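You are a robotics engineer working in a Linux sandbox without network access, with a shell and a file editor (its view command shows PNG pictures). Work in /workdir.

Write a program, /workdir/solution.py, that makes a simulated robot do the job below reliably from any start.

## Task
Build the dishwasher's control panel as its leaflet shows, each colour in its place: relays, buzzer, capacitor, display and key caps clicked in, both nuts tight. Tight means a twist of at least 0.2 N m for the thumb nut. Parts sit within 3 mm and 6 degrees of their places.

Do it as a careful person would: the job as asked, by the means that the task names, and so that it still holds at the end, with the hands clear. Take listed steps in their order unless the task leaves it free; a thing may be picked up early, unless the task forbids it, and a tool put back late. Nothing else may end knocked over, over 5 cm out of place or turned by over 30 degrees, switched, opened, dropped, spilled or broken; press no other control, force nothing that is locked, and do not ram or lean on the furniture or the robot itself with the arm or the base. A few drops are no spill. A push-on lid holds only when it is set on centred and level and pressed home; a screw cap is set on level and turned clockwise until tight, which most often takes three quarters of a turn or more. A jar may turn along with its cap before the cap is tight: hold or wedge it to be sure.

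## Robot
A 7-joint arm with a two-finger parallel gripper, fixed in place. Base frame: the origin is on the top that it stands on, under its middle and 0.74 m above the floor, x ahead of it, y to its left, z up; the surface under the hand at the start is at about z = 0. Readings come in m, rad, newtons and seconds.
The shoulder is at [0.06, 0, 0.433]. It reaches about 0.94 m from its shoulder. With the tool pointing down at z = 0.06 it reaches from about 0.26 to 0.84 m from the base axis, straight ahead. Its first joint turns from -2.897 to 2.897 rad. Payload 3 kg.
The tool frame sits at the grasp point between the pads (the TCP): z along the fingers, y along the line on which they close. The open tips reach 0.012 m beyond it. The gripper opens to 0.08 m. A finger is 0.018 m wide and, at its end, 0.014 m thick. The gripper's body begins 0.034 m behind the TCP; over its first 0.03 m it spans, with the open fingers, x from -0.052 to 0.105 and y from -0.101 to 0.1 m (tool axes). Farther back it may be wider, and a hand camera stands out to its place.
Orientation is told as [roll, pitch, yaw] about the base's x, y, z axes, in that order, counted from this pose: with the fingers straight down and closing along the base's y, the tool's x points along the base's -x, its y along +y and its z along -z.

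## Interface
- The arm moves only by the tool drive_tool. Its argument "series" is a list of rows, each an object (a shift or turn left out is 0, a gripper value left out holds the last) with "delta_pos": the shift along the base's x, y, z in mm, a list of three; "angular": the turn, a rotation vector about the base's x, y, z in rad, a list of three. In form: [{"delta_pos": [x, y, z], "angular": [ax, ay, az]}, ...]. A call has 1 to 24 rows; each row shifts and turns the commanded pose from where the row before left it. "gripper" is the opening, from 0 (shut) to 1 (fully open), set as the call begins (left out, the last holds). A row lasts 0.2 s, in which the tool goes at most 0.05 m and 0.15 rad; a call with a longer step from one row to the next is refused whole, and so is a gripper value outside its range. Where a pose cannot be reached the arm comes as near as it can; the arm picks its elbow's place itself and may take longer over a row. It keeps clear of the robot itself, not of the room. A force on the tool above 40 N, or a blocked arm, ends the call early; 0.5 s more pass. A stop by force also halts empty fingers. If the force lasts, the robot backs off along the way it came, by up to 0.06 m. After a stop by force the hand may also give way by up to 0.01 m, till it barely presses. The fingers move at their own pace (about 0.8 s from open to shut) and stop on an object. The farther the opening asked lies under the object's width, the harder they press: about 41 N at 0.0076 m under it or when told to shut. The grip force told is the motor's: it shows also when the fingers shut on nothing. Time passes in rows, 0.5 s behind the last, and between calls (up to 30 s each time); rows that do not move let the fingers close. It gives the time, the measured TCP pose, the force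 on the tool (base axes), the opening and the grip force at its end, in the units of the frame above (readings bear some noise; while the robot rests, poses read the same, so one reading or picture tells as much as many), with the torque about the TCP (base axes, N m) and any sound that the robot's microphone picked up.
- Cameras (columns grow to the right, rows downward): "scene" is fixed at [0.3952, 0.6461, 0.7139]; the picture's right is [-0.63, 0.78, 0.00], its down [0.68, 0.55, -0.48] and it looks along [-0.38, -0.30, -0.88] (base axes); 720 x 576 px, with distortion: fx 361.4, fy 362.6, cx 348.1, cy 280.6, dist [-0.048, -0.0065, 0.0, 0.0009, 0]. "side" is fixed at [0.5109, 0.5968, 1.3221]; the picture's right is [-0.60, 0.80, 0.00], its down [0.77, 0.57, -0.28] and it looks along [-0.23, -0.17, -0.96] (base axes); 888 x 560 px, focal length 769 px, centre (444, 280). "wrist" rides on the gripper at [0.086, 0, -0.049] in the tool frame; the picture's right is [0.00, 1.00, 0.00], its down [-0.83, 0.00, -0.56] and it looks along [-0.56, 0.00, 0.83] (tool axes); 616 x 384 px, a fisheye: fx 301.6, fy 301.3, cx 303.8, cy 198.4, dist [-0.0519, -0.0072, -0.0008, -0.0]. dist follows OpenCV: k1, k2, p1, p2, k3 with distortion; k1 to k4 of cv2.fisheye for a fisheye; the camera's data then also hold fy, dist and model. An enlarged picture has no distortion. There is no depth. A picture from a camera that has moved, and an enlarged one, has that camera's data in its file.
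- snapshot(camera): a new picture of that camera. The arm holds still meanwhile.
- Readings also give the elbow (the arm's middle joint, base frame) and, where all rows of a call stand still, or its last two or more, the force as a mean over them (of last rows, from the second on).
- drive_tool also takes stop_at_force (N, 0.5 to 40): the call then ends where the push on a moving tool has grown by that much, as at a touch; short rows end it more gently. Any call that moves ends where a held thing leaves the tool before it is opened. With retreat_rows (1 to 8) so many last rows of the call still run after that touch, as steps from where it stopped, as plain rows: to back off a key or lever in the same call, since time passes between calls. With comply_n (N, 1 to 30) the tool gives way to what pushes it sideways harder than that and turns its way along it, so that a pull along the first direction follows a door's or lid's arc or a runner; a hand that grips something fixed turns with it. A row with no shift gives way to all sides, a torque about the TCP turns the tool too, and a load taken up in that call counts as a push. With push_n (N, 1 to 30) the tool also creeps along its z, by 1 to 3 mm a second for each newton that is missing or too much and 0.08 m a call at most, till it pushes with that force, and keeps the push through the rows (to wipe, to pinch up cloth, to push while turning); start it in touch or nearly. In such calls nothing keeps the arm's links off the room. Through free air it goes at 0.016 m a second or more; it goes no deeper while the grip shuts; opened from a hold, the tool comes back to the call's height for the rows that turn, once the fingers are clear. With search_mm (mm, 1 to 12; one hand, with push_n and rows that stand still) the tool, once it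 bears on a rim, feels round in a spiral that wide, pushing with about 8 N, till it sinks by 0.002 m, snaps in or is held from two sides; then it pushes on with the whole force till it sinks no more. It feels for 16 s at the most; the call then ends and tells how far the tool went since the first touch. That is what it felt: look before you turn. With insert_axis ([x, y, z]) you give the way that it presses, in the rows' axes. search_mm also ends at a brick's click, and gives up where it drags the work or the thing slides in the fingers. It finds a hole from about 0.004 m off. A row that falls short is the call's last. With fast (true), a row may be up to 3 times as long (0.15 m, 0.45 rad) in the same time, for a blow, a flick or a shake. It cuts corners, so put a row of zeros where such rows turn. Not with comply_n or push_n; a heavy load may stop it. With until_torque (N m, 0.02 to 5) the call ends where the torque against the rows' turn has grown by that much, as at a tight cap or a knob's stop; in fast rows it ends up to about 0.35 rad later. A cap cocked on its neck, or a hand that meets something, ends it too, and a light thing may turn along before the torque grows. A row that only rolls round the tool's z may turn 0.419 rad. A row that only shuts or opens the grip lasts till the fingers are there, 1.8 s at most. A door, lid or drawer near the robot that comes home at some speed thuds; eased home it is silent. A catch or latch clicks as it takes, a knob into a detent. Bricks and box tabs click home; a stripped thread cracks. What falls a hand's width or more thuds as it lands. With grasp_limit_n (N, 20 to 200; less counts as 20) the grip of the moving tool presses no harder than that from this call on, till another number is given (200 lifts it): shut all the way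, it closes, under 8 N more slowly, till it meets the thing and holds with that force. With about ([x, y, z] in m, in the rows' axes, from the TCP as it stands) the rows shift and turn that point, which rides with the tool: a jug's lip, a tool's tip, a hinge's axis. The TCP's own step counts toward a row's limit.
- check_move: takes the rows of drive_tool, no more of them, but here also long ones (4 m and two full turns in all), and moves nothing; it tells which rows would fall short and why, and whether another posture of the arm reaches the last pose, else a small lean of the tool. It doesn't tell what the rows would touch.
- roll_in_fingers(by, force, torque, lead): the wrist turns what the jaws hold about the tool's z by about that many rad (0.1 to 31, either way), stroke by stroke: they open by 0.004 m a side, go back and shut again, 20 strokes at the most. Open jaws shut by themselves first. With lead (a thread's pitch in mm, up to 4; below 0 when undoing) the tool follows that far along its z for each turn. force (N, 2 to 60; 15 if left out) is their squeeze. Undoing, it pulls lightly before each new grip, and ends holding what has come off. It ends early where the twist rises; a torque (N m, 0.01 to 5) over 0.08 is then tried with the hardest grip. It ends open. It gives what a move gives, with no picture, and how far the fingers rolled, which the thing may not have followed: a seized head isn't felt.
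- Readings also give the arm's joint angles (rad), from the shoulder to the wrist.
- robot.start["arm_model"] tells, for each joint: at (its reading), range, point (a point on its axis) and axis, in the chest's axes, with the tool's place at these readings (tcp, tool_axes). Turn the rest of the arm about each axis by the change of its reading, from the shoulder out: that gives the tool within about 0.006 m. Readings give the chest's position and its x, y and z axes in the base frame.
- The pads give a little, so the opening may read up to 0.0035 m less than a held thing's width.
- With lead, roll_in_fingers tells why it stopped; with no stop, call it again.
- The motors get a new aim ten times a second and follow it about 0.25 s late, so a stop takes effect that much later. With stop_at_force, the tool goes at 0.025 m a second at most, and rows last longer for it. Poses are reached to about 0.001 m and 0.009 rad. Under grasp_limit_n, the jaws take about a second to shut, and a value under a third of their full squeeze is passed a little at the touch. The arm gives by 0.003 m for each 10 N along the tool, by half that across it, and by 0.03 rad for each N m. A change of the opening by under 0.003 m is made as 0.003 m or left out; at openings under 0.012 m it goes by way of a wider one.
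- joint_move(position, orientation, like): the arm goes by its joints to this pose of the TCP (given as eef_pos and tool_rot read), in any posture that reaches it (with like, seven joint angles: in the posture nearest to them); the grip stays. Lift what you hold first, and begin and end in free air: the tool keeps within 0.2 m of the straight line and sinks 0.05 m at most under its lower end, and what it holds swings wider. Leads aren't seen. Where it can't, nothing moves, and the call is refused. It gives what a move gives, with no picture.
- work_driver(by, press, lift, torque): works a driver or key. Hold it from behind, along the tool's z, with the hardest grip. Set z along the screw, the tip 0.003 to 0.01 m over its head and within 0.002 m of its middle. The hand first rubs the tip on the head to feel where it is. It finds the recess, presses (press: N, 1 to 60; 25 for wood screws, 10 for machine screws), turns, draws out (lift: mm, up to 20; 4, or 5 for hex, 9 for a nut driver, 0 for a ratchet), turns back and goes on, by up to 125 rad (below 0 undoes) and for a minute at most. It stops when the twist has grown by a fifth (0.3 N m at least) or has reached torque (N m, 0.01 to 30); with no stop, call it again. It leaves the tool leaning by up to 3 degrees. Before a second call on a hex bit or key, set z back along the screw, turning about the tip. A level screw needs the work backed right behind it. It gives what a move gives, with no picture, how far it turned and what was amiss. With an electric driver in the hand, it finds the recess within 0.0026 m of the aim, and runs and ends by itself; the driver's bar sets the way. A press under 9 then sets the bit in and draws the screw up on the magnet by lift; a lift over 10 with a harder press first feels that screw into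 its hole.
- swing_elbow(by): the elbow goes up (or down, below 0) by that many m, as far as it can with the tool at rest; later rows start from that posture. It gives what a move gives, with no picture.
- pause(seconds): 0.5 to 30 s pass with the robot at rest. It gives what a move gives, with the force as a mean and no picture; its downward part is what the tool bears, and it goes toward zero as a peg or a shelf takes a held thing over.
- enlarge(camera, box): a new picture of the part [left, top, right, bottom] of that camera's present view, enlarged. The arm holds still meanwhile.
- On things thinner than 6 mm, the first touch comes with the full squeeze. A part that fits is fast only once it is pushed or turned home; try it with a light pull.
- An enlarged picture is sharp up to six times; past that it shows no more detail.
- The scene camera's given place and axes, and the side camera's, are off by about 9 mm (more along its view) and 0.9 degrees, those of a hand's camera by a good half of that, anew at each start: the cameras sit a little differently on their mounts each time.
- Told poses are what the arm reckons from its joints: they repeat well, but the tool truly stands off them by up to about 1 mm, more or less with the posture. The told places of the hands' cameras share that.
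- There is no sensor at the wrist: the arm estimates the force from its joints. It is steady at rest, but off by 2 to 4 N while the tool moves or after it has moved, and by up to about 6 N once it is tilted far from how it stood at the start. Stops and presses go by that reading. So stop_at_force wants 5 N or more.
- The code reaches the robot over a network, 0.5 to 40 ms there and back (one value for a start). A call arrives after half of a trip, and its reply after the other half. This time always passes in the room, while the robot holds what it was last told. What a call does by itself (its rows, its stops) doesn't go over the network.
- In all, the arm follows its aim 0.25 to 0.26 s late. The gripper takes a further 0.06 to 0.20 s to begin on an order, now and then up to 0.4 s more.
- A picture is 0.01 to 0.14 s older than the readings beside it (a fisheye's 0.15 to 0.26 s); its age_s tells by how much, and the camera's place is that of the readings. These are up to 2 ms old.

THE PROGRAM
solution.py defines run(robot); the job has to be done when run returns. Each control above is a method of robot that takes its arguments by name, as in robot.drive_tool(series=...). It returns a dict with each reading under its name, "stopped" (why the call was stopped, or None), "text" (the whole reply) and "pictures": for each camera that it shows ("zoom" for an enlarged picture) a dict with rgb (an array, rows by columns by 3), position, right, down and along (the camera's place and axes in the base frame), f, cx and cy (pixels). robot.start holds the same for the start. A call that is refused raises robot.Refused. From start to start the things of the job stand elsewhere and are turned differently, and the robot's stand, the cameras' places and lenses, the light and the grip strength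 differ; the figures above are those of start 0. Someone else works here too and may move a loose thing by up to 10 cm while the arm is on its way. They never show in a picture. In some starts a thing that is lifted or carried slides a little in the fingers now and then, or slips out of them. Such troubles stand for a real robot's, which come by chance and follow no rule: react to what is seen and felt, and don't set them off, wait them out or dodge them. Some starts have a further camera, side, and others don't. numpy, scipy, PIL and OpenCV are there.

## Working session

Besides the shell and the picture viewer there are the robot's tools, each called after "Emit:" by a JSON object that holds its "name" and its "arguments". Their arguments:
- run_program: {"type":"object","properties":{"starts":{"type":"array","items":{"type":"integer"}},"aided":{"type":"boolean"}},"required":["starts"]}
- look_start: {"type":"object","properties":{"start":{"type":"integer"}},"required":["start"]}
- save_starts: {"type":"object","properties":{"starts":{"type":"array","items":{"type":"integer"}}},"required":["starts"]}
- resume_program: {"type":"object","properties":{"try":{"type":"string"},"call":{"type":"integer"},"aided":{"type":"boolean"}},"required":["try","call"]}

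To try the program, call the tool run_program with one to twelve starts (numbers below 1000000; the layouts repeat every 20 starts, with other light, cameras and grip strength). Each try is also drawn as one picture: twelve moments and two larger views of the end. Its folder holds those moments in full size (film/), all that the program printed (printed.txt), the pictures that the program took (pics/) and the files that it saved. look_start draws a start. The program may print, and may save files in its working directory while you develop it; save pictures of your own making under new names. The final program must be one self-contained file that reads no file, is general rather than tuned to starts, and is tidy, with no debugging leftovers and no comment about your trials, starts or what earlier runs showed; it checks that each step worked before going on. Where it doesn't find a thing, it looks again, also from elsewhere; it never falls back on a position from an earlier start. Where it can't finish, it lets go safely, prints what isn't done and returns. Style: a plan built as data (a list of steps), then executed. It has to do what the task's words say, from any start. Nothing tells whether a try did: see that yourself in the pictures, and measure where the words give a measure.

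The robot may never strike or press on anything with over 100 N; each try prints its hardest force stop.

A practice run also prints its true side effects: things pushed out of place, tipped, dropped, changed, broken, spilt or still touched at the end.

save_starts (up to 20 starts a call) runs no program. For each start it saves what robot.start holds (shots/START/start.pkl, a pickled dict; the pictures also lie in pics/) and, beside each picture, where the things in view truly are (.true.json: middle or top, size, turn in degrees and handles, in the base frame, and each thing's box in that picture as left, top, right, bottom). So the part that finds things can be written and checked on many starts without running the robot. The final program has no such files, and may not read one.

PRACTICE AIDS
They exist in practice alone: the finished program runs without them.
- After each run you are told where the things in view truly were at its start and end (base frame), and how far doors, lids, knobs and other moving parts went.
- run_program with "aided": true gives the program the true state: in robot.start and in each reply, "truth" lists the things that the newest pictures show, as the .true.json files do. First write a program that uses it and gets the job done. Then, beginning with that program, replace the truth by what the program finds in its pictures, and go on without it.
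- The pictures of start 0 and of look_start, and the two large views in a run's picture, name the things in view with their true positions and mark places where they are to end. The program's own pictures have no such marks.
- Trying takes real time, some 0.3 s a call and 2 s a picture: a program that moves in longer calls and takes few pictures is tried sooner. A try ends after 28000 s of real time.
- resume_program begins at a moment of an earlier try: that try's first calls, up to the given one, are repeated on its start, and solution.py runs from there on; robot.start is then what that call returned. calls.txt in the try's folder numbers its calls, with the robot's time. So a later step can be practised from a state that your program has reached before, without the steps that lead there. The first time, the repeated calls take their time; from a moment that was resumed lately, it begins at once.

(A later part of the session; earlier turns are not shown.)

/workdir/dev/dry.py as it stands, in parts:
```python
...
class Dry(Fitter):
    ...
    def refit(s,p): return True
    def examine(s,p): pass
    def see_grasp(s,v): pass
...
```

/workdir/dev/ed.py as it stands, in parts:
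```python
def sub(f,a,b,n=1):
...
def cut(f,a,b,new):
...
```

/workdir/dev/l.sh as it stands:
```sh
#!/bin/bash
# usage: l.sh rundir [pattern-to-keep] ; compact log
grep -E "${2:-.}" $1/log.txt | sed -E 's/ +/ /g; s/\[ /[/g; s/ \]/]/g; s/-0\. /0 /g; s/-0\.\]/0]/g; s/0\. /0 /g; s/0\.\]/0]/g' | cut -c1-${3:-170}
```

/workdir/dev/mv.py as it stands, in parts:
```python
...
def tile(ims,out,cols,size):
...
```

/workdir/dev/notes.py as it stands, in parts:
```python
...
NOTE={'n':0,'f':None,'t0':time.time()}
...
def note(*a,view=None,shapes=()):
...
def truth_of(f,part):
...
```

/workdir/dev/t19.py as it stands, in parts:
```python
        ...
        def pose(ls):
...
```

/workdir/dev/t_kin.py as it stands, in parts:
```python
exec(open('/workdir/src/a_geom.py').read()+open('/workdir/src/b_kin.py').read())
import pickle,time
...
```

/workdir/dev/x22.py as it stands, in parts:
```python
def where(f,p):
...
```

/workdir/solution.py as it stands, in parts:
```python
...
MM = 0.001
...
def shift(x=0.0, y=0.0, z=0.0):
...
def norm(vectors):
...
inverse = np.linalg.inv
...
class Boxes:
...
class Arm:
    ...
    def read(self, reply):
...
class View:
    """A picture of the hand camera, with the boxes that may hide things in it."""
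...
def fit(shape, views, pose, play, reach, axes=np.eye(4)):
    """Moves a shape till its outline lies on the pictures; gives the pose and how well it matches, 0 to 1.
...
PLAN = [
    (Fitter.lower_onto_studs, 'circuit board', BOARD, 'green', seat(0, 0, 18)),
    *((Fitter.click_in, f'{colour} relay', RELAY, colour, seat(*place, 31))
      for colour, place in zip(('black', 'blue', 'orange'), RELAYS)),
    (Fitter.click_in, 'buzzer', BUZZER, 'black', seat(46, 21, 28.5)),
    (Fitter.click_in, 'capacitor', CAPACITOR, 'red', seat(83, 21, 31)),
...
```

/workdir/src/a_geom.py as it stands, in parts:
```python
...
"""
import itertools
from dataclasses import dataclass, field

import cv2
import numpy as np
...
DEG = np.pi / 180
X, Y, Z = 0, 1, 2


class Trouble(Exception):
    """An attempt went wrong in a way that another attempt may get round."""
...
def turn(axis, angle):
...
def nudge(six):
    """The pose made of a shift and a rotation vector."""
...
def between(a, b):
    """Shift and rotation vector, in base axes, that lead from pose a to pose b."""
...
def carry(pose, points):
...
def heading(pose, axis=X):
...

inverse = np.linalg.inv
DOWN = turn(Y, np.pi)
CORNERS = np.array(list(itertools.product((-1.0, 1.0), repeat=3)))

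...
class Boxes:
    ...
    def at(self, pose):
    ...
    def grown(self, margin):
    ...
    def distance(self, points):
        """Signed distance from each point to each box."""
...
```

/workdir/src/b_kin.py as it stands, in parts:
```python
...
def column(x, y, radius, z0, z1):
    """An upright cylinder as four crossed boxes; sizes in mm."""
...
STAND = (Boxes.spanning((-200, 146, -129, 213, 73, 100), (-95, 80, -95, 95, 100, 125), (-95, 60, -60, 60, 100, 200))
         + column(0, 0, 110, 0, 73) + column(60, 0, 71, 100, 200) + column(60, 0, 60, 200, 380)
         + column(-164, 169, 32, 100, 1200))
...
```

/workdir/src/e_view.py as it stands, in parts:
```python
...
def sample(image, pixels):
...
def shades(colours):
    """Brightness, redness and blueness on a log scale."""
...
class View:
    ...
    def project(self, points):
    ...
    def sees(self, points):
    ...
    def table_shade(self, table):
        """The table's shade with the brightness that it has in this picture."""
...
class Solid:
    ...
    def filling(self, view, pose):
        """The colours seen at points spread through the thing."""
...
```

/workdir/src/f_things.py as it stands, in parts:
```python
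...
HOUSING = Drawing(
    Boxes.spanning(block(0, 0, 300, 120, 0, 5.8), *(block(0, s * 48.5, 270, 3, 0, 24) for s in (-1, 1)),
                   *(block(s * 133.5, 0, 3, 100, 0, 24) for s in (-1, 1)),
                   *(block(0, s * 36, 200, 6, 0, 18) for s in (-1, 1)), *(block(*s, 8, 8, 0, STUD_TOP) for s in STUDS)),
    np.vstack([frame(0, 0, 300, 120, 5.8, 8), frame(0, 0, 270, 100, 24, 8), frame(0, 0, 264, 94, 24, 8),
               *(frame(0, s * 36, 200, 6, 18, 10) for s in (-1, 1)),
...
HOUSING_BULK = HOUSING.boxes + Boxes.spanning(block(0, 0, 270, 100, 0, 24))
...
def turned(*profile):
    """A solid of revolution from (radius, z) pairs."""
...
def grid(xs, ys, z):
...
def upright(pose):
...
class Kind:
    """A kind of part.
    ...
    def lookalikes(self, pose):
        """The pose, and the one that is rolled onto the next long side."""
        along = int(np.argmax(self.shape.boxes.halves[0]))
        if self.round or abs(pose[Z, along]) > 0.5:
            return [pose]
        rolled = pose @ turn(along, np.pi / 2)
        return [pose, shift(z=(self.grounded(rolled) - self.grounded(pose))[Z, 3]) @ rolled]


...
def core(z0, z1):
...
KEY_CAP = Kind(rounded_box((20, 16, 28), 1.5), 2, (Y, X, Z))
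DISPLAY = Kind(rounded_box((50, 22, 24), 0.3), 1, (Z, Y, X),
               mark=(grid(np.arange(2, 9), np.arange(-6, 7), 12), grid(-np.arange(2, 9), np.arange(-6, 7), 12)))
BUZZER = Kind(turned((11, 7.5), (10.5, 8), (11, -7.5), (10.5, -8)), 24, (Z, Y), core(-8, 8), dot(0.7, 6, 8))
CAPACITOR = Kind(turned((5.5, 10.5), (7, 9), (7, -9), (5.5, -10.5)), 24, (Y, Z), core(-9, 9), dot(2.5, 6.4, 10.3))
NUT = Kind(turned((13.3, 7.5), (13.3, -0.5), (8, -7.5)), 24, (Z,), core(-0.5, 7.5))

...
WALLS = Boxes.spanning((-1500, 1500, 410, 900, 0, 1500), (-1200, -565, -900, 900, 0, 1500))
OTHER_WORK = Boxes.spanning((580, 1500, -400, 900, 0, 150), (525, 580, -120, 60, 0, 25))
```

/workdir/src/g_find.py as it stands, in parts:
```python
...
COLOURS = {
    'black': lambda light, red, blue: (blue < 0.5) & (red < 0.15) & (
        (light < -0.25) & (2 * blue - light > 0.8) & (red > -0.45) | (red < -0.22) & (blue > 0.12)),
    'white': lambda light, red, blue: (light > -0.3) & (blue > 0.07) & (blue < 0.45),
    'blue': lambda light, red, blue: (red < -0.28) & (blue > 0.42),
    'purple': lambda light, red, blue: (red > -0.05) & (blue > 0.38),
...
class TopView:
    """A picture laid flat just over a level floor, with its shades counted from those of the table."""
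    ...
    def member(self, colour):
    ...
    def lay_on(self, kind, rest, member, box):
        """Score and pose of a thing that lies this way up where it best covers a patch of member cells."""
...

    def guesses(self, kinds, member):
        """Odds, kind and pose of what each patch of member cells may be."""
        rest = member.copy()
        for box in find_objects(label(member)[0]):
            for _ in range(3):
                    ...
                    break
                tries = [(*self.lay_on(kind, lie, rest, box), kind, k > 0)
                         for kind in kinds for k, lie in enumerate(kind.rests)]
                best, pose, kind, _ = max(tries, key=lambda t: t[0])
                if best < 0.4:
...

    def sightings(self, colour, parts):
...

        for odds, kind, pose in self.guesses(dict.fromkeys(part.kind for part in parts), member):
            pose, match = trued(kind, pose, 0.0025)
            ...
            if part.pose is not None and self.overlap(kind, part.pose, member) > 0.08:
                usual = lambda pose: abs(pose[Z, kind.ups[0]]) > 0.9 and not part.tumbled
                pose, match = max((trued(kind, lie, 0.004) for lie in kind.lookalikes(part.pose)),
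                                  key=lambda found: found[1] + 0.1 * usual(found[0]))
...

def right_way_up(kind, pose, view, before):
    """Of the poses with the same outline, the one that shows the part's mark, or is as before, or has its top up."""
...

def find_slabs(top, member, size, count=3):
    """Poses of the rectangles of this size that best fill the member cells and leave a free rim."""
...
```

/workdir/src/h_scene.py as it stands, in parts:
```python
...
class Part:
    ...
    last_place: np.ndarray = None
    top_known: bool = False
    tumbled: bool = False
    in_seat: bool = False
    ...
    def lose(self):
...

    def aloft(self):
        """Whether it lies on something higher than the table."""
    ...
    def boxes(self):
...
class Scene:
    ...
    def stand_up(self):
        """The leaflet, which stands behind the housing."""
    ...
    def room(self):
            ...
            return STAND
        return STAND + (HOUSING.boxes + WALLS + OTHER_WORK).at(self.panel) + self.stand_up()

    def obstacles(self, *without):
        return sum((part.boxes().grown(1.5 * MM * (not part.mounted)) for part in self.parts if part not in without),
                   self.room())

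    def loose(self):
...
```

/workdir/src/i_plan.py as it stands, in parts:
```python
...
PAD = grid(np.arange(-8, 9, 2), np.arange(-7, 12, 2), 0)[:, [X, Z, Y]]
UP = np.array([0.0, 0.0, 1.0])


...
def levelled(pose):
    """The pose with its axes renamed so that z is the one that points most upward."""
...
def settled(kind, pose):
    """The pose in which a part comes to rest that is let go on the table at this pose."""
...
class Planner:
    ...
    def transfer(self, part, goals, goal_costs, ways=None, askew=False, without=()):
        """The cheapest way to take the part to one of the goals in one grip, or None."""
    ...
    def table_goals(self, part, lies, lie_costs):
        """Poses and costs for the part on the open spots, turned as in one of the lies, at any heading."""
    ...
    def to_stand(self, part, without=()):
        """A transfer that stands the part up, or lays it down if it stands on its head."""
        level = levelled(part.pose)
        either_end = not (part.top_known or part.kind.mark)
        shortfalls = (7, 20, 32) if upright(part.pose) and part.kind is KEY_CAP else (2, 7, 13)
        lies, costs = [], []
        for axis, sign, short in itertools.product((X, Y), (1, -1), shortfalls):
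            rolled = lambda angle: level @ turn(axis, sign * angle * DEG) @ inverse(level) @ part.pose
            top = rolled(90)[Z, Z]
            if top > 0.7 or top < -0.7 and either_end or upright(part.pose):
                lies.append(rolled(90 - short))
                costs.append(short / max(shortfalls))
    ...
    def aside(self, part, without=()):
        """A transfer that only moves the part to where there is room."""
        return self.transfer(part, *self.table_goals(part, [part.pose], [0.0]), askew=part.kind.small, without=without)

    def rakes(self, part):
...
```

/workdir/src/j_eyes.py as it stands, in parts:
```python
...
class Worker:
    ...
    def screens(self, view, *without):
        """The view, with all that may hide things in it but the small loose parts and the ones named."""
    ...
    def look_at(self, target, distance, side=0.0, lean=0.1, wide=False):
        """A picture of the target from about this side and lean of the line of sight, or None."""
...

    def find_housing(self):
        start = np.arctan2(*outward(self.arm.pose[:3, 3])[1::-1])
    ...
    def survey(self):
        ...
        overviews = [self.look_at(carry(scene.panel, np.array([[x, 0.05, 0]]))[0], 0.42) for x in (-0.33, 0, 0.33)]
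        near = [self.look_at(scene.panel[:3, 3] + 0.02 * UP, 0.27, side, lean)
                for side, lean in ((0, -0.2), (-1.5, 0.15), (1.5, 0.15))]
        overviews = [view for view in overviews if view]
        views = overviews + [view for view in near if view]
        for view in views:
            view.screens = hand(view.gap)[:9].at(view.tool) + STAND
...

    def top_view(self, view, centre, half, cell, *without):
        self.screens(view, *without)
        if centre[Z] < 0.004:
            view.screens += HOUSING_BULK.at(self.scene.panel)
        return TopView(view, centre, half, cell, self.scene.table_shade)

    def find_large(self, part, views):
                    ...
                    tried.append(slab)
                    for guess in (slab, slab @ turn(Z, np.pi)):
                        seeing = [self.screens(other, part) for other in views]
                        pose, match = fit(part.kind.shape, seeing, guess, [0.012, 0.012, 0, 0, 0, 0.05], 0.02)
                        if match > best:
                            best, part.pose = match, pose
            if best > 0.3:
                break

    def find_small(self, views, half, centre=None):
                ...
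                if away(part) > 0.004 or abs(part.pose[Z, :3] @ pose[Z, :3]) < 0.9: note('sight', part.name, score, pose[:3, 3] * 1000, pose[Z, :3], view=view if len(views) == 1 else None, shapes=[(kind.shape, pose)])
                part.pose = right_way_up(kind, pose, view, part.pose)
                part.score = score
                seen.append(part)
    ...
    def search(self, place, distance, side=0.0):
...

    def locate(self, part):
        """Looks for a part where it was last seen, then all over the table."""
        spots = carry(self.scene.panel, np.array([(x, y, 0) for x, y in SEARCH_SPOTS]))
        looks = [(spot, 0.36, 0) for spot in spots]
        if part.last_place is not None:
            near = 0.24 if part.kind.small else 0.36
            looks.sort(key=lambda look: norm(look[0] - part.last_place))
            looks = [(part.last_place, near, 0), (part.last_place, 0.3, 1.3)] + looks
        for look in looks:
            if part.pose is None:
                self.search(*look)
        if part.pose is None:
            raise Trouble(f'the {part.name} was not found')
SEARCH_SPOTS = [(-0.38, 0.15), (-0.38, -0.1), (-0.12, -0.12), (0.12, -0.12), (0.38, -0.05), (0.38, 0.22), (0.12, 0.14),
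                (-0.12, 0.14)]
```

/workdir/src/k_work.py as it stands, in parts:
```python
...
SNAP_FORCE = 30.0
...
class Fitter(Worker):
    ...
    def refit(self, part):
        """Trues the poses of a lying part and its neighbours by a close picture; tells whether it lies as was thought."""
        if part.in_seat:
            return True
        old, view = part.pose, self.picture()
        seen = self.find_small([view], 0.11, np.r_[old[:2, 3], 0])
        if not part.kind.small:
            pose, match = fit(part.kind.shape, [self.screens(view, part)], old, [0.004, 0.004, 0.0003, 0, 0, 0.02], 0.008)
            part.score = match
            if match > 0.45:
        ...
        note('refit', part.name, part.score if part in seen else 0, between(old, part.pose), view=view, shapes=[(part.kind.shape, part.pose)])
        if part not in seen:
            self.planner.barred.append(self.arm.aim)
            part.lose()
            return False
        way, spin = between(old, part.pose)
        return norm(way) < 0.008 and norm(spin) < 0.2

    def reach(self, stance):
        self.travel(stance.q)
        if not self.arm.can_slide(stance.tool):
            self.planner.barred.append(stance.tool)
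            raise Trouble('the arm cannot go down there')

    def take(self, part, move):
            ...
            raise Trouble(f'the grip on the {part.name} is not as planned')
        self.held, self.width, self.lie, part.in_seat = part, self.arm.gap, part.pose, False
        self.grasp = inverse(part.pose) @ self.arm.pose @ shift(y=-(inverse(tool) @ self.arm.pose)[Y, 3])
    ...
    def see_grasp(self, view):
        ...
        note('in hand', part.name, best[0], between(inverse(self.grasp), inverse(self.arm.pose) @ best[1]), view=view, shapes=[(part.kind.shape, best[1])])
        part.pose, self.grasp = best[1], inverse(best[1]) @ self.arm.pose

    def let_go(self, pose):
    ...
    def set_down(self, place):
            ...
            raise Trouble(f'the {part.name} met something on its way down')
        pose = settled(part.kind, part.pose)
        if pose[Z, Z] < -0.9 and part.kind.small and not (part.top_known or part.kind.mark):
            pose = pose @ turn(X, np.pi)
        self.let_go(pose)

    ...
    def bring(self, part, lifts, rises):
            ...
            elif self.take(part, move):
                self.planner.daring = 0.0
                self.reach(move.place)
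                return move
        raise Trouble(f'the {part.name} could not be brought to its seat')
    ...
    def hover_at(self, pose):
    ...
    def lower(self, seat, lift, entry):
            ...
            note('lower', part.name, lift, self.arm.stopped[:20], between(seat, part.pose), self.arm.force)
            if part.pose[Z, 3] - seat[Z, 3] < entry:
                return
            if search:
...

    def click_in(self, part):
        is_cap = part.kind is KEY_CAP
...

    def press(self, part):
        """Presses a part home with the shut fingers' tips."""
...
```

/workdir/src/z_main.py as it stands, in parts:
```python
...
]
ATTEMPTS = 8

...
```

```bash
cd /workdir; export OMP_NUM_THREADS=1; cat > dev/t21.py <<'E'
import glob,re,pickle,numpy as np
exec(open('/workdir/solution.py').read())
np.set_printoptions(precision=2,suppress=True,linewidth=200)
K={s[1]:s[2] for s in PLAN}
def load(f):
    d=pickle.load(open(f,'rb')); v=View(d['picture'],d['tool'],d['gap'],d['correction']); v.screens=Boxes(*d['screens']); return d,v
def shrink(kind,old,pose,view):
    sight=pose[:3,3]-view.eye; sight/=norm(sight)
    t=np.linspace(-.008,.008,81); ways=(pose-old)[:3,3]+np.outer(t,sight)
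    c=(norm(ways[:,:2])/.8)**2+(ways[:,2]/np.where(ways[:,2]<0,2,.7))**2+(t*norm(kind.points).max()/.04)**2
    return shift(*t[np.argmin(c)]*sight)@pose
if __name__=='__main__':
  R=[]
  for f in sorted(glob.glob('runs/026*/n*.pkl')):
    d,v=load(f)
    if d['a'][0]!='in hand' or not d['truth']: continue
    name=d['a'][1]; way,spin=d['a'][3]; pose=d['poses'][0]; T=d['tool']; kind=K[name]
    if not kind.small: continue
    rel=inverse(T)@pose; old=rel.copy(); old[:3,3]-=way; old[:3,:3]=Rotation.from_rotvec(-spin).as_matrix()@rel[:3,:3]; old=T@old
    t=np.array(min(d['truth'],key=lambda t:norm(np.array(t['centre'])-pose[:3,3]))['centre'])
    H=[]
    for along,down,sp,reach in ((.1,.3,.001,2.5),(1.5,2,.001,2.5),(1.5,3,.001,6.5),(4,5,.15,9.5)):
        H.append(fit(kind.shape,[v],old,[along*MM,.5*MM,down*MM,.003,sp,.003],reach*MM,T))
    R.append((f,name,old,pose,t,T,H,v.eye))
  pickle.dump(R,open('/tmp/inhand.pkl','wb'))
E
python3 dev/t21.py; cat > /tmp/e.py <<'E'
__name__='x'
exec(open('/workdir/dev/t21.py').read())
R=pickle.load(open('/tmp/inhand.pkl','rb'))
class V: pass
def ev(label,fn):
    E=np.array([ (r[4]-fn(r)[:3,3]) for r in R])*1e3; Et=np.array([r[5][:3,:3].T@e for r,e in zip(R,E)])
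    print('%-28s'%label,'tool mean',Et.mean(0),'sd',Et.std(0),'| base z mean %.2f sd %.2f  xy rms %.2f  z>2: %d xy>2.8: %d'%(E[:,2].mean(),E[:,2].std(),np.sqrt((E[:,:2]**2).sum(1).mean()),(abs(E[:,2]-E[:,2].mean())>2).sum(),(norm(E[:,:2])>2.8).sum()))
ev('none',lambda r:r[2]); ev('present',lambda r:r[3])
def pick(r,doubts,sh=True):
    best=(.45,r[2])
    for (p,m),d in zip(r[6],doubts):
        if m-d>best[0]: best=(m-d,p)
    v=V(); v.eye=r[7]
    return shrink(K[r[1]],r[2],best[1],v) if sh else best[1]
for D in ((0,9,.1,.2),(9,0,.1,.2),(9,0,.05,.25),(9,0,9,.2),(9,9,0,.2),(9,0,.1,9),(0,.05,.1,.25)):
    ev(str(D),lambda r:pick(r,D))
E
python3 /tmp/e.py
```

```text
none                         tool mean [ 0.64 -0.04  0.17] sd [1.33 0.55 1.03] | base z mean 0.01 sd 1.17  xy rms 1.49  z>2: 22 xy>2.8: 11
present                      tool mean [0.55 0.27 0.21] sd [1.44 0.82 0.95] | base z mean -0.14 sd 1.07  xy rms 1.71  z>2: 18 xy>2.8: 16
(0, 9, 0.1, 0.2)             tool mean [0.76 0.27 0.07] sd [1.28 0.82 0.88] | base z mean 0.06 sd 1.05  xy rms 1.62  z>2: 15 xy>2.8: 11
(9, 0, 0.1, 0.2)             tool mean [0.78 0.28 0.07] sd [1.3  0.82 0.91] | base z mean 0.08 sd 1.11  xy rms 1.63  z>2: 18 xy>2.8: 11
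(9, 0, 0.05, 0.25)           tool mean [0.78 0.28 0.07] sd [1.29 0.82 0.92] | base z mean 0.08 sd 1.11  xy rms 1.62  z>2: 18 xy>2.8: 11
(9, 0, 9, 0.2)               tool mean [0.79 0.28 0.06] sd [1.3  0.83 0.9 ] | base z mean 0.08 sd 1.10  xy rms 1.63  z>2: 18 xy>2.8: 11
(9, 9, 0, 0.2)               tool mean [0.77 0.27 0.05] sd [1.29 0.82 0.92] | base z mean 0.09 sd 1.11  xy rms 1.62  z>2: 18 xy>2.8: 11
(9, 0, 0.1, 9)               tool mean [0.79 0.28 0.06] sd [1.28 0.82 0.91] | base z mean 0.09 sd 1.10  xy rms 1.62  z>2: 17 xy>2.8: 11
(0, 0.05, 0.1, 0.25)         tool mean [0.77 0.27 0.07] sd [1.29 0.82 0.91] | base z mean 0.08 sd 1.10  xy rms 1.62  z>2: 17 xy>2.8: 11
```

```bash
cd /workdir; export OMP_NUM_THREADS=1; cat > dev/t22.py <<'E'
__name__='x'
exec(open('/workdir/dev/t21.py').read())
import sys; sys.path.insert(0,'dev'); from mv import tile
ims=[]; F=[]
for f in sorted(glob.glob('runs/02[26]*/n*.pkl')):
    d=pickle.load(open(f,'rb'))
    if d['a'][0]=='refit' and d['a'][1]=='display' and d['a'][2]>.5 and d.get('truth'):
        d,v=load(f); pose=d['poses'][0]
        t=[t for t in d['truth'] if 'display' in t['name']]
        if not t: continue
        if np.cos(heading(pose)-t[0]['yaw']*DEG)<0: pose=pose@turn(Z,np.pi)
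        xs,ys=np.meshgrid(np.arange(-25,25,.2),-np.arange(-11,11,.2))
        im=sample(v.image,v.project(carry(pose,np.stack([xs,ys,0*xs+12],-1).reshape(-1,3)*MM)).reshape(*xs.shape,2))
        F.append((f,pose))
        if len(ims)<12: ims.append(im)
print(len(F)); pickle.dump(F,open('/tmp/faces.pkl','wb'))
m=np.mean(ims,0)
cv2.imwrite('pics/m1.png',np.vstack([np.hstack((ims+[m]*15)[k:k+5]) for k in (0,5,10)])[:,:,::-1]*1.5)
L=shades(m)[...,0]
print(np.round(L[20:90].mean(0).reshape(-1,5).mean(1)-L.min(),1)); print(np.round(L[:,40:210].mean(1).reshape(-1,5).mean(1)-L.min(),1))
E
python3 dev/t22.py
```

```text
98
[0.3 0.2 0.4 0.4 0.4 0.5 0.5 0.7 1.  1.1 0.9 0.8 0.8 1.  1.1 0.9 0.7 0.6 0.7 0.8 0.8 0.6 0.6 0.6 0.9 1.  0.9 0.8 0.8 0.9 1.  0.9 0.6 0.6 0.9 1.1 1.  0.8 0.8 0.9 1.1 1.  0.8 0.6 0.6 0.6 0.6 0.6 0.5
 0.5]
[0.4 0.2 0.3 0.4 0.6 0.8 0.8 0.8 0.8 0.9 0.9 0.9 0.9 0.9 0.9 1.  1.  0.8 0.7 0.6 0.5 0.5][ WARN:0@2.591] global loadsave.cpp:1063 imwrite_ Unsupported depth image for selected encoder is fallbacked to CV_8U.
```

View /workdir/pics/m1.png

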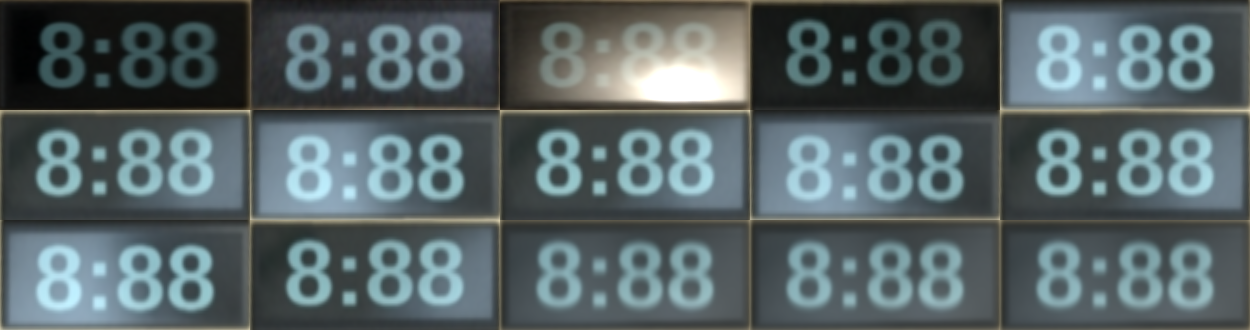

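```bash
cd /workdir; export OMP_NUM_THREADS=1; PYTHONPATH=dev python3 - <<'E'
from ed import *
sub('src/f_things.py',"mark=(grid(np.arange(2, 9), np.arange(-6, 7), 12), grid(-np.arange(2, 9), np.arange(-6, 7), 12)))",
 "mark=(grid(np.arange(2, 6), (-5.6, 0, 5.6), 12), grid(np.arange(2, 6), (-8.6, 8.6), 12)))")
cut('src/g_find.py',"def right_way_up(","def find_slabs(",'''def right_way_up(kind, pose, view, before, sureness):
    """Of the poses with the same outline, the one that shows the part's mark, or is as before, or has its top up.

    sureness is the weight of the pose before; that of the new pose is given with it.
    """
    options = [pose @ flip for flip in (np.eye(4), turn(Z, np.pi), turn(X, np.pi), turn(Y, np.pi))]
    merits = []
    for option in options:
        merit = 0.01 * option[Z, Z]
        if before is not None:
            merit += (0.02 + sureness / 2) * (option[:3, Z] @ before[:3, Z] + option[:3, X] @ before[:3, X])
        if kind.mark:
            bright, dark = (carry(option, points) for points in kind.mark)
            sight = view.eye - bright.mean(0)
            if option[:3, Z] @ sight > 0.25 * norm(sight) and view.sees(bright).all():
                light = [shades(sample(view.image, view.project(points)[None]))[..., 0].mean() for points in (bright, dark)]
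                merit += light[0] - light[1] - 0.1
        merits.append(merit)
    second, best = np.argsort(merits)[-2:]
    return options[best], min(merits[best] - merits[second], 0.15)


''')
sub('src/j_eyes.py',"                part.pose = right_way_up(kind, pose, view, part.pose)\n",
"""                if kind is not NUT:
                    pose, part.sureness = right_way_up(kind, pose, view, part.pose, part.sureness * (away(part) < 0.015))
                part.pose = pose
""")
sub('src/h_scene.py',"    top_known: bool = False\n","    sureness: float = 0.0\n    top_known: bool = False\n")
sub('src/b_kin.py',"column(60, 0, 71, 100, 200)","column(60, 0, 89, 100, 200)")
sub('src/k_work.py',"""        if part not in seen:
            self.planner.barred.append(self.arm.aim)
            part.lose()
            return False
        way, spin = between(old, part.pose)
        return norm(way) < 0.008 and norm(spin) < 0.2
""","""        way, spin = between(old, part.pose)
        if part not in seen:
            part.lose()
        elif norm(way) < 0.008 and norm(spin) < 0.2:
            return True
        self.planner.barred.append(self.arm.aim)
        return False
""")
sub('src/k_work.py',"""        part.pose, self.grasp = best[1], inverse(best[1]) @ self.arm.pose
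""","""        sight = (best[1][:3, 3] - view.eye) / norm(best[1][:3, 3] - view.eye)
        depths = np.linspace(-0.008, 0.008, 81)
        ways = (best[1] - part.pose)[:3, 3] + np.outer(depths, sight)
        ways -= np.outer(ways @ self.arm.pose[:3, Y], self.arm.pose[:3, Y])
        oddness = ((norm(ways[:, :2]) / 0.8) ** 2 + (ways[:, Z] / np.where(ways[:, Z] < 0, 2, 0.7)) ** 2
                   + (depths * norm(part.kind.points).max() / 0.04) ** 2)
        part.pose = shift(*(part.pose - best[1])[:3, 3] + ways[np.argmin(oddness)]) @ best[1]
        self.grasp = inverse(part.pose) @ self.arm.pose
""")
E
python3 dev/build.py; cat > /tmp/e.py <<'E'
__name__='x'
exec(open('/workdir/dev/t21.py').read())
F=pickle.load(open('/tmp/faces.pkl','rb')); seen={}
for f,pose in F:
    seen[f[:16]]=seen.get(f[:16],0)+1
    if seen[f[:16]]>3: continue
    d,v=load(f); o=[]
    for p in (pose,pose@turn(Z,np.pi)):
        l=[shades(sample(v.image,v.project(carry(p,q))[None]))[...,0].mean() for q in DISPLAY.mark]; o.append(l[0]-l[1])
    print(f[5:-4],np.array(o),end=' | ')
E
python3 /tmp/e.py
```

```text
1929 lines
026_start24/n023 [1.25 0.28] | 026_start25/n039 [0.93 0.32] | 026_start29/n020 [0.32 0.2 ] | 026_start30/n017 [0.9  0.09] | 026_start31/n018 [0.55 0.15] | 026_start31/n019 [0.69 0.12] | 026_start31/n020 [0.55 0.18] | 026_start35/n026 [0.8  0.15] | 026_start36/n024 [0.54 0.12] | 026_start37/n029 [0.65 0.22] | 026_start37/n030 [0.01 0.01] | 026_start37/n031 [0.75 0.08] | 
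```

```bash
cd /workdir; dev/l.sh runs/026_start37 'display' 130 | head; for s in 24 29 37 30; do grep -E "in hand (yellow key cap|display)" runs/026_start$s/log.txt | tail -3 | cut -c1-40; done; python3 - <<'E'
import sys,cv2,re; sys.path.insert(0,'/workdir/dev'); from mv import tile
F=[]
for s in (24,29,37):
    L=open(f'runs/026_start{s}/log.txt').read()
    F.append(f'runs/026_start{s}/n%03d.jpg'%int(re.findall(r'#(\d+) in hand yellow key cap',L)[-1]))
F.append('runs/026_start37/n030.jpg')
for s in (24,29):
    L=open(f'runs/026_start{s}/log.txt').read()
    F.append(f'runs/026_start{s}/n%03d.jpg'%int(re.findall(r'#(\d+) in hand display',L)[-1]))
tile([cv2.imread(f)[:,:,::-1] for f in F],'/workdir/pics/m1.png',3,480)
E
```

```text
c23 sight display 0.9179 [315.3 -207.6 12.] [0 0 1.]
c334 #28 sight display 0.8473 [349.7 -251.7 11.7] [0 0 1.]
c334 #29 refit display 0.8473 [34.9 -42.3 -0.3]mm [0 0 -1.1]deg
c339 #30 refit display 1.007 [-0.5 0.4 0.3]mm [177. -32.5 0]deg
c346 #31 refit display 0.9666 [2.3 -0.2 0.6]mm [-177. 32.9 0]deg
c352 #32 refit display 0.9965 [-1.8 0.3 -0.4]mm [0 0 0.1]deg
c356 grip display 0.0488 0.05 [0.4 0 0.4]mm [0.1 -0.1 0.1]deg
c363 #33 in hand display 0.6192 [-1.8 -0.9 0]mm [-0.1 0 0]deg
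c365 lower display -6.939e-18 stopped in row 14: t [-0.6 -0.4 5.7]mm [0.2 0.2 0]deg [0.8 0.2 -0.6]
c367 lower display -6.939e-18 [-0.4 2. 0.6]mm [0.2 0.2 0]deg [1. 0.7 2.5]
c278 #24 in hand display 0.6158 [ 0.8 -0
c800 #60 in hand yellow key cap 0.8715 [
c823 #62 in hand yellow key cap 0.8914 [
c245 #21 in hand display 0.6835 [-0.1 -0
c723 #55 in hand yellow key cap 0.8705 [
c744 #57 in hand yellow key cap 0.8763 [
c838 #59 in hand yellow key cap 0.9437 [
c857 #61 in hand yellow key cap 0.8737 [
c878 #63 in hand yellow key cap 0.9229 [
c246 #18 in hand display 0.8423 [-0.3  0
c678 #47 in hand yellow key cap 0.8483 [
c698 #49 in hand yellow key cap 0.9529 [
```

View /workdir/pics/m1.png

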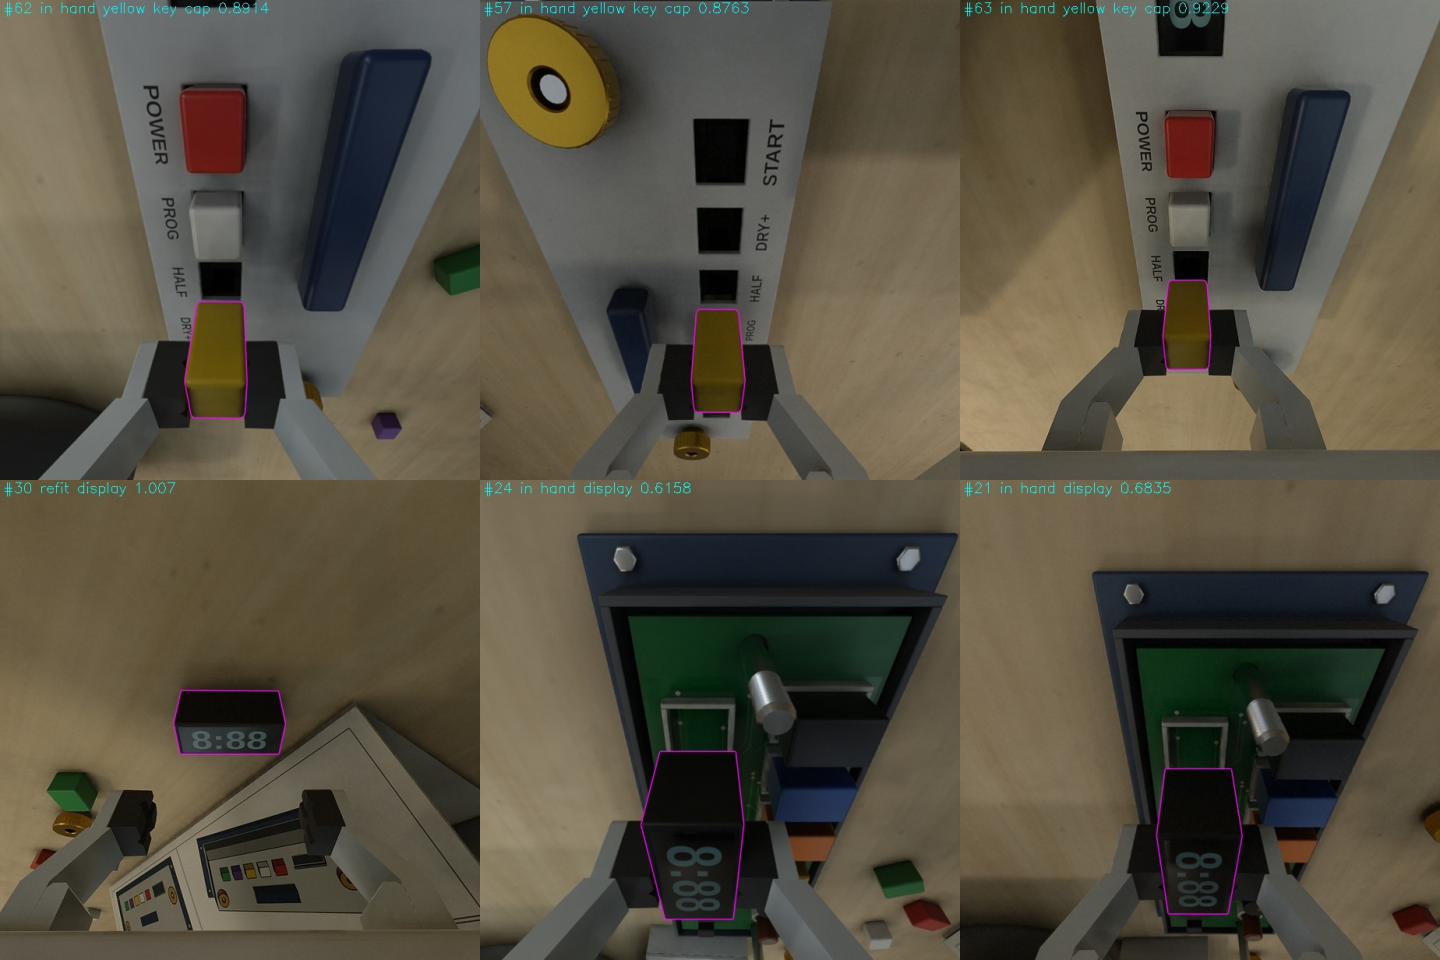

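```bash
cd /workdir; export OMP_NUM_THREADS=1; cp -r src /tmp/src_ctx6a; PYTHONPATH=dev python3 - <<'E'
from ed import *
# scene
sub('src/h_scene.py',"""        return STAND + (HOUSING.boxes + WALLS + OTHER_WORK).at(self.panel) + self.stand_up()

    def obstacles(self, *without):
        return sum((part.boxes().grown(1.5 * MM * (not part.mounted)) for part in self.parts if part not in without),
                   self.room())
""","""        return sum((part.boxes() for part in self.parts if part.mounted),
                   STAND + (HOUSING.boxes + WALLS + OTHER_WORK).at(self.panel) + self.stand_up())

    def obstacles(self, *without):
        return sum((part.boxes().grown(1.5 * MM) for part in self.loose() if part not in without), self.room())

    def ledges(self, place):
        \"\"\"Points on the things near a place that a falling part may come down on, the nearest first.\"\"\"
        things = sum((part.boxes() for part in self.parts), STAND[:1] + HOUSING.boxes.at(self.panel))
        steps, heights = np.arange(-150, 151, 10), np.arange(0, 0.102, 0.002)
        spots = place * [1, 1, 0] + grid(steps, steps, 0)
        spots[:, Z] = ((things.distance(spots[:, None] + np.outer(heights, UP)).min(-1) < 0.001) * heights).max(1)
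        spots = spots[spots[:, Z] > 0]
        return spots[np.argsort(norm(spots - place))]
""")
sub('src/h_scene.py',"""    def aloft(self):""","""    def ends_alike(self):
        \"\"\"Whether nothing tells which end is its top.\"\"\"
        return self.kind.small and not (self.top_known or self.kind.mark or self.kind is NUT)

    def rests(self):
        \"\"\"The ways in which it may lie; a nut leaves its usual one only by a fall.\"\"\"
        return self.kind.rests[:1 if self.kind is NUT and not self.tumbled else None]

    def aloft(self):""")
sub('src/i_plan.py',"UP = np.array([0.0, 0.0, 1.0])\n","")
sub('src/a_geom.py',"X, Y, Z = 0, 1, 2\n","X, Y, Z = 0, 1, 2\nUP = np.array([0.0, 0.0, 1.0])\n")
sub('src/f_things.py',"NUT = Kind(turned((13.3, 7.5), (13.3, -0.5), (8, -7.5)), 24, (Z,), core(-0.5, 7.5))","NUT = Kind(turned((13.3, 7.5), (13.3, -0.5), (8, -7.5)), 24, (Z, Y), core(-0.5, 7.5))")
sub('src/f_things.py','''        """The pose, and the one that is rolled onto the next long side."""
        along = int(np.argmax(self.shape.boxes.halves[0]))
        if self.round or abs(pose[Z, along]) > 0.5:
            return [pose]
''','''        """The pose, and the one that is rolled onto the next long side or, for a nut, turned over."""
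        along = int(np.argmax(self.shape.boxes.halves[0]))
        if self is NUT:
            return [pose, pose @ turn(X, np.pi)]
        if self.round or abs(pose[Z, along]) > 0.5:
            return [pose]
''')
# finder
sub('src/g_find.py',"    def guesses(self, kinds, member):","    def guesses(self, parts, member):")
sub('src/g_find.py',"""        rest = member.copy()
""","""        rest, lies = member.copy(), dict.fromkeys((part.kind, k) for part in parts for k in range(len(part.rests())))
""")
sub('src/g_find.py',"""                tries = [(*self.lay_on(kind, lie, rest, box), kind, k > 0)
                         for kind in kinds for k, lie in enumerate(kind.rests)]
""","""                tries = [(*self.lay_on(kind, kind.rests[k], rest, box), kind, k > 0) for kind, k in lies]
""")
sub('src/g_find.py',"self.guesses(dict.fromkeys(part.kind for part in parts), member)","self.guesses(parts, member)")
sub('src/g_find.py',"""                usual = lambda pose: abs(pose[Z, kind.ups[0]]) > 0.9 and not part.tumbled
""","""                usual = lambda pose: not part.tumbled and (pose[Z, Z] if kind is NUT else abs(pose[Z, kind.ups[0]])) > 0.9
""")
sub('src/g_find.py',"def find_slabs(",'''def fallen_pose(part, views, spots, table):
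    """The pose in any attitude at which the views show a small part on one of the spots, or None."""
    kind, best = part.kind, (0.55, None)
    tables = [view.table_shade(table) for view in views]

    def share(pose):
        fillings = [shades(kind.shape.filling(view, pose)) - shade for view, shade in zip(views, tables)]
        shares = [COLOURS[part.colour](*filling.T).mean() for filling in fillings if len(filling) > 60]
        return min(shares) if len(shares) > 1 else 0

    def trued(pose, play):
        pose, match = fit(kind.shape, views, pose, [play] * 3 + [60 * play] * 3, 1.5 * play)
        return match * (share(pose) > 0.4), pose

    shares = np.array([share(shift(*spot) @ kind.rests[0]) for spot in spots])
    lies = [turn(Z, yaw * DEG) @ lie for rest in kind.rests for lie in kind.lookalikes(rest)[:1 + (kind is NUT)]
            for yaw in np.arange(0, 180, 180 if kind.round and upright(rest) else 45)]
    for k in np.argsort(-np.minimum(shares, 0.8), kind='stable')[:(shares > 0.6 * shares.max() + 0.05).sum()]:
        found = max((trued(shift(*spots[k]) @ lie, 0.005) for lie in lies), key=first)
        for play in (0.005, 0.005, 0.002, 0.002) * (found[0] > 0.3):
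            found = max(found, trued(found[1], play), key=first)
        best = max(best, found, key=first)
        if best[0] > 0.75:
            break
    note('fallen', part.name, best[0], len(spots), shares.max(), (shares > 0.6 * shares.max() + 0.05).sum())
    return best[1]


def find_slabs(''')
sub('src/a_geom.py',"inverse = np.linalg.inv\n","inverse = np.linalg.inv\nfirst = operator.itemgetter(0)\n")
sub('src/a_geom.py',"import itertools\nfrom dataclasses import dataclass, field\n","import itertools\nimport operator\nfrom dataclasses import dataclass\n")
# eyes
sub('src/j_eyes.py',"""        near = [self.look_at(scene.panel[:3, 3] + 0.02 * UP, 0.27, side, lean)
                for side, lean in ((0, -0.2), (-1.5, 0.15), (1.5, 0.15))]
        overviews = [view for view in overviews if view]
        views = overviews + [view for view in near if view]
""","""        overviews = [view for view in overviews if view]
        views = overviews + self.look_round(scene.panel[:3, 3] + 0.02 * UP)
""")
sub('src/j_eyes.py',"""    def find_housing(self):""","""    def look_round(self, target):
        views = [self.look_at(target, 0.27, side, lean) for side, lean in ((0, -0.2), (-1.5, 0.15), (1.5, 0.15))]
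        return [view for view in views if view]

    def find_housing(self):""")
sub('src/j_eyes.py',"""    def top_view(self, view, centre, half, cell, *without):
        self.screens(view, *without)
        if centre[Z] < 0.004:
            view.screens += HOUSING_BULK.at(self.scene.panel)
        return TopView(view, centre, half, cell, self.scene.table_shade)
""","""    def top_view(self, view, centre, half, cell, *without):
        self.screens(view, *without).screens += HOUSING_BULK.at(self.scene.panel)
        return TopView(view, centre, half, cell, self.scene.table_shade)
""")
sub('src/j_eyes.py',"""                    for guess in (slab, slab @ turn(Z, np.pi)):
                        seeing = [self.screens(other, part) for other in views]
                        pose, match = fit(part.kind.shape, seeing, guess, [0.012, 0.012, 0, 0, 0, 0.05], 0.02)
                        if match > best:
                            best, part.pose = match, pose
""","""                    for guess in (slab, slab @ turn(Z, np.pi)):
                        seeing = [self.screens(other, part) for other in views]
                        pose, match = fit(part.kind.shape, seeing, guess, [0.012, 0.012, 0, 0, 0, 0.05], 0.02)
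                        if part.tumbled:
                            pose, match = propped(part.kind.shape, seeing, pose, match)
                        if match > best:
                            best, part.pose = match, pose
""")
sub('src/g_find.py',"def find_slabs(",'''def propped(shape, views, pose, match):
    """The pose and match of a large part that may lie flat at this pose, or with an edge on something."""
    found = [(match + 0.08, pose)]
    for height, roll, pitch in ((0.012, 0.2, 0), (0.012, -0.2, 0), (0.012, 0, 0.08), (0.012, 0, -0.08), (0.03, 0, 0)):
        tilted = pose @ nudge([0, 0, height, roll, pitch, 0])
        for play in (0.012, 0.004):
            tilted, match = fit(shape, views, tilted, np.array([1, 1, 1, 12, 6, 4]) * play, 1.6 * play, tilted)
        found.append((match, tilted))
    return max(found, key=first)[::-1]


def find_slabs(''')
sub('src/j_eyes.py',"""    def locate(self, part):
        \"\"\"Looks for a part where it was last seen, then all over the table.\"\"\"
        spots = carry(self.scene.panel, np.array([(x, y, 0) for x, y in SEARCH_SPOTS]))
        looks = [(spot, 0.36, 0) for spot in spots]
        if part.last_place is not None:
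            near = 0.24 if part.kind.small else 0.36
            looks.sort(key=lambda look: norm(look[0] - part.last_place))
            looks = [(part.last_place, near, 0), (part.last_place, 0.3, 1.3)] + looks
        for look in looks:
            if part.pose is None:
                self.search(*look)
""","""    def search_ledges(self, part, place):
        spots = self.scene.ledges(place)
        if part.kind.small and len(spots):
            views = self.look_round(spots[:200].mean(0))
            pose = fallen_pose(part, views, spots, self.scene.table_shade)
            dump_fallen(part, views, spots, pose)
            if pose is not None:
                part.pose = pose if part.kind is NUT else right_way_up(part.kind, pose, views[0], None, 0)[0]

    def locate(self, part):
        \"\"\"Looks for a part where it was last seen, on the things there and on the panel, then all over the table.\"\"\"
        place, spots = part.last_place, carry(self.scene.panel, np.array([(x, y, 0) for x, y in SEARCH_SPOTS]))
        looks = []
        if place is not None:
            spots = spots[np.argsort(norm(spots - place))]
            looks = [(self.search, place, 0.24 if part.kind.small else 0.36), (self.search_ledges, part, place),
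                     (self.search, place, 0.3, 1.3), (self.search_ledges, part, self.scene.panel[:3, 3])]
        for look, *arguments in looks + [(self.search, spot, 0.36) for spot in spots]:
            if part.pose is None:
                look(*arguments)
""")
sub('src/j_eyes.py',"self.width, self.lie","self.width, self.lie") if 0 else 0
# planner
sub('src/i_plan.py',"""        level = levelled(part.pose)
        either_end = not (part.top_known or part.kind.mark)
        shortfalls = (7, 20, 32) if upright(part.pose) and part.kind is KEY_CAP else (2, 7, 13)
""","""        pose = settled(part.kind, part.pose)
        level = levelled(pose)
        shortfalls = (7, 20, 32) if upright(pose) and part.kind is KEY_CAP else (2, 7, 13)
""")
sub('src/i_plan.py',"""@ inverse(level) @ part.pose
            top = rolled(90)[Z, Z]
            if top > 0.7 or top < -0.7 and either_end or upright(part.pose):
""","""@ inverse(level) @ pose
            top = rolled(90)[Z, Z]
            if top > 0.7 or top < -0.7 and part.ends_alike() or pose[Z, Z] < -0.7:
""")
sub('src/i_plan.py',"""        return self.transfer(part, *self.table_goals(part, [part.pose], [0.0]), askew=part.kind.small, without=without)
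""","""        goals = self.table_goals(part, [settled(part.kind, part.pose)], [0.0])
        return self.transfer(part, *goals, askew=part.kind.small, without=without)
""")
sub('src/k_work.py',"""        if part.in_seat:
            return True
""","""        if part.in_seat or part.kind.small and part.aloft():
            return True
""")
sub('src/k_work.py',"""            pose, match = fit(part.kind.shape, [self.screens(view, part)], old, [0.004, 0.004, 0.0003, 0, 0, 0.02], 0.008)
""","""            play = [0.004, 0.004, 0.0003, 0, 0, 0.02] + part.tumbled * np.array([0, 0, 0.002, 0.02, 0.02, 0])
            pose, match = fit(part.kind.shape, [self.screens(view, part)], old, play, 0.008)
""")
sub('src/k_work.py',"part, self.arm.gap, part.pose, False","part, self.arm.gap, settled(part.kind, part.pose), False")
sub('src/k_work.py',"pose[Z, Z] < -0.9 and part.kind.small and not (part.top_known or part.kind.mark)","pose[Z, Z] < -0.9 and part.ends_alike()")
sub('src/k_work.py',"""            if part.pose[Z, 3] - seat[Z, 3] < entry:
""","""            if self.arm.snapped or part.pose[Z, 3] - seat[Z, 3] < entry:
""")
sub('src/k_work.py',"""                self.planner.daring = 0.0
                self.reach(move.place)
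""","""                self.planner.daring, self.arm.snapped = 0.0, False
                self.reach(move.place)
""")
cut('src/k_work.py',"    def click_in(self, part):","    def press(self, part):",'''    def insert(self, part):
        """Sets the part into its socket, and pushes it home if the fingers have room for that."""
        is_cap = part.kind is KEY_CAP
        move = self.bring(part, (0.008, 0.004, 0) if is_cap else (0, 0.003), (0.028, 0.022))
        seat = self.line_up(part, move)
        lift = (move.goal - self.scene.panel @ part.seat)[Z, 3]
        self.hover_at(shift(z=lift + (move.place.hover - move.place.tool)[Z, 3]) @ seat)
        self.lower(seat, lift, 0.013 if is_cap else 0.0038)
        if not is_cap and lift < 0.001 and not self.arm.snapped:
            self.feel_in(SNAP_FORCE, 3)
            note('down', between(seat, part.pose))
        part.in_seat = True
        self.let_go(seat)

    def click_in(self, part):
        if not part.in_seat or part.pose[Z, Z] < 0:
            self.insert(part)
        if not self.arm.snapped:
            self.press(part)
        note('clicked', part.name, self.arm.snapped, truth_of(self, part))
        if not self.arm.snapped:
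            part.pose, part.top_known, part.tumbled = part.pose @ turn(X, np.pi), True, True
            raise Trouble(f'the {part.name} does not click in this way round')

''')
sub('src/z_main.py',"ATTEMPTS = 8","ATTEMPTS = 16")
E
grep -n "field" src/*.py | head -3; cat >> dev/notes.py <<'E'
def dump_fallen(part,views,spots,pose):
    f=NOTE['f']; NOTE['k']=NOTE.get('k',0)+1
    pickle.dump(dict(name=part.name,spots=spots,pose=pose,truth=NOTE.get('truth'),table=f.scene.table_shade,correction=f.correction,panel=f.scene.panel,parts=[(p.name,p.pose,p.mounted) for p in f.scene.parts],views=[(v.picture,v.tool,v.gap,v.screens.poses,v.screens.halves) for v in views]),open('f%03d.pkl'%NOTE['k'],'wb'))
    if views: note('ledge',part.name,NOTE['k'],None if pose is None else pose[:3,3]*1000,view=views[0],shapes=[] if pose is None else [(part.kind.shape,pose)])
E
sed -i 's/^def truth_of(\*a): return ..$/&\ndef dump_fallen(*a): pass/' dev/dry.py; sed -i 's/    def examine(s,p): pass/    def search_ledges(s,*a): pass/' dev/dry.py; python3 dev/build.py; (SLIP=0.05 python3 dev/dry.py 15 5 7 12 11 16 0 2 > /tmp/d1.txt 2>&1 &) ; SLIP=0.05 timeout 560 python3 dev/dry.py 1 3 4 6 8 9 10 13 14 17 18 19 2>&1 | sed 's/\[UN:[a-z_ 0-9]*\]/u/g' | cut -c1-250; sed 's/\[UN:[a-z_ 0-9]*\]/u/g' /tmp/d1.txt | cut -c1-250
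```

```text
2004 lines
1 None blue relay:s[slip]s yellowC:s[slip]s 759 24s
3 None capacitor:s[slip]s display:u whiteC:s[slip]s[slip]s[slip]s 775 24s
4 None orange relay:ss[slip]s[slip] capacitor:ssussu fascia:o[R95,-20] right nut:uu purpleC:su greenC:su 808 30s
6 None black relay:[slip]ss[slip]sss orange relay:ss[slip] capacitor:su redC:ss[slip]ss yellowC:sss[slip]sss purpleC:s[slip]su greenC:s[slip]ssus 986 33s
8 None black relay:[slip]ss blue relay:ss[slip]s[slip]sss capacitor:susss redC:sss[slip]s yellowC:s[slip]s purpleC:s[slip]sss 1064 44s
9 None circuit board:[slip] buzzer:ssu display:u fascia:o[R97,-3] yellowC:su purpleC:s[slip]ss 587 18s
10 None left nut:u whiteC:s[slip]s yellowC:s[slip]ss purpleC:ssss 753 21s
13 None buzzer:sss[slip]s[slip]ss whiteC:ssss yellowC:s[slip]ssss 925 41s
14 None capacitor:ssss left nut:[slip]u whiteC:s[slip]s purpleC:sus greenC:ssss 790 34s
17 None black relay:ss[slip] buzzer:ss[slip][slip]ss yellowC:ssss purpleC:ssss greenC:suss 1018 40s
18 None blue relay:[slip] capacitor:sssss yellowC:s[slip]s purpleC:ss[slip]s 827 34s
19 None yellowC:ssss purpleC:sussu 787 31s
15 None left nut:[slip] purpleC:sssss 811 30s
5 None circuit board:u capacitor:[R-2,92]ss(51s) fascia:o[R97,-15] redC:su 788 73s
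```

```bash
cd /workdir; ps aux | grep dry.py | head -3 | cut -c1-150; sed 's/\[UN:[a-z_ 0-9]*\]/u/g' /tmp/d1.txt | cut -c1-250; grep -c "def search_ledges" src/j_eyes.py
```

```text
agent     6698  0.0  0.0   4320  2648 ?        S    21:47   0:00 grep dry.py
15 None left nut:[slip] purpleC:sssss 811 30s
5 None circuit board:u capacitor:[R-2,92]ss(51s) fascia:o[R97,-15] redC:su 788 73s
1
```

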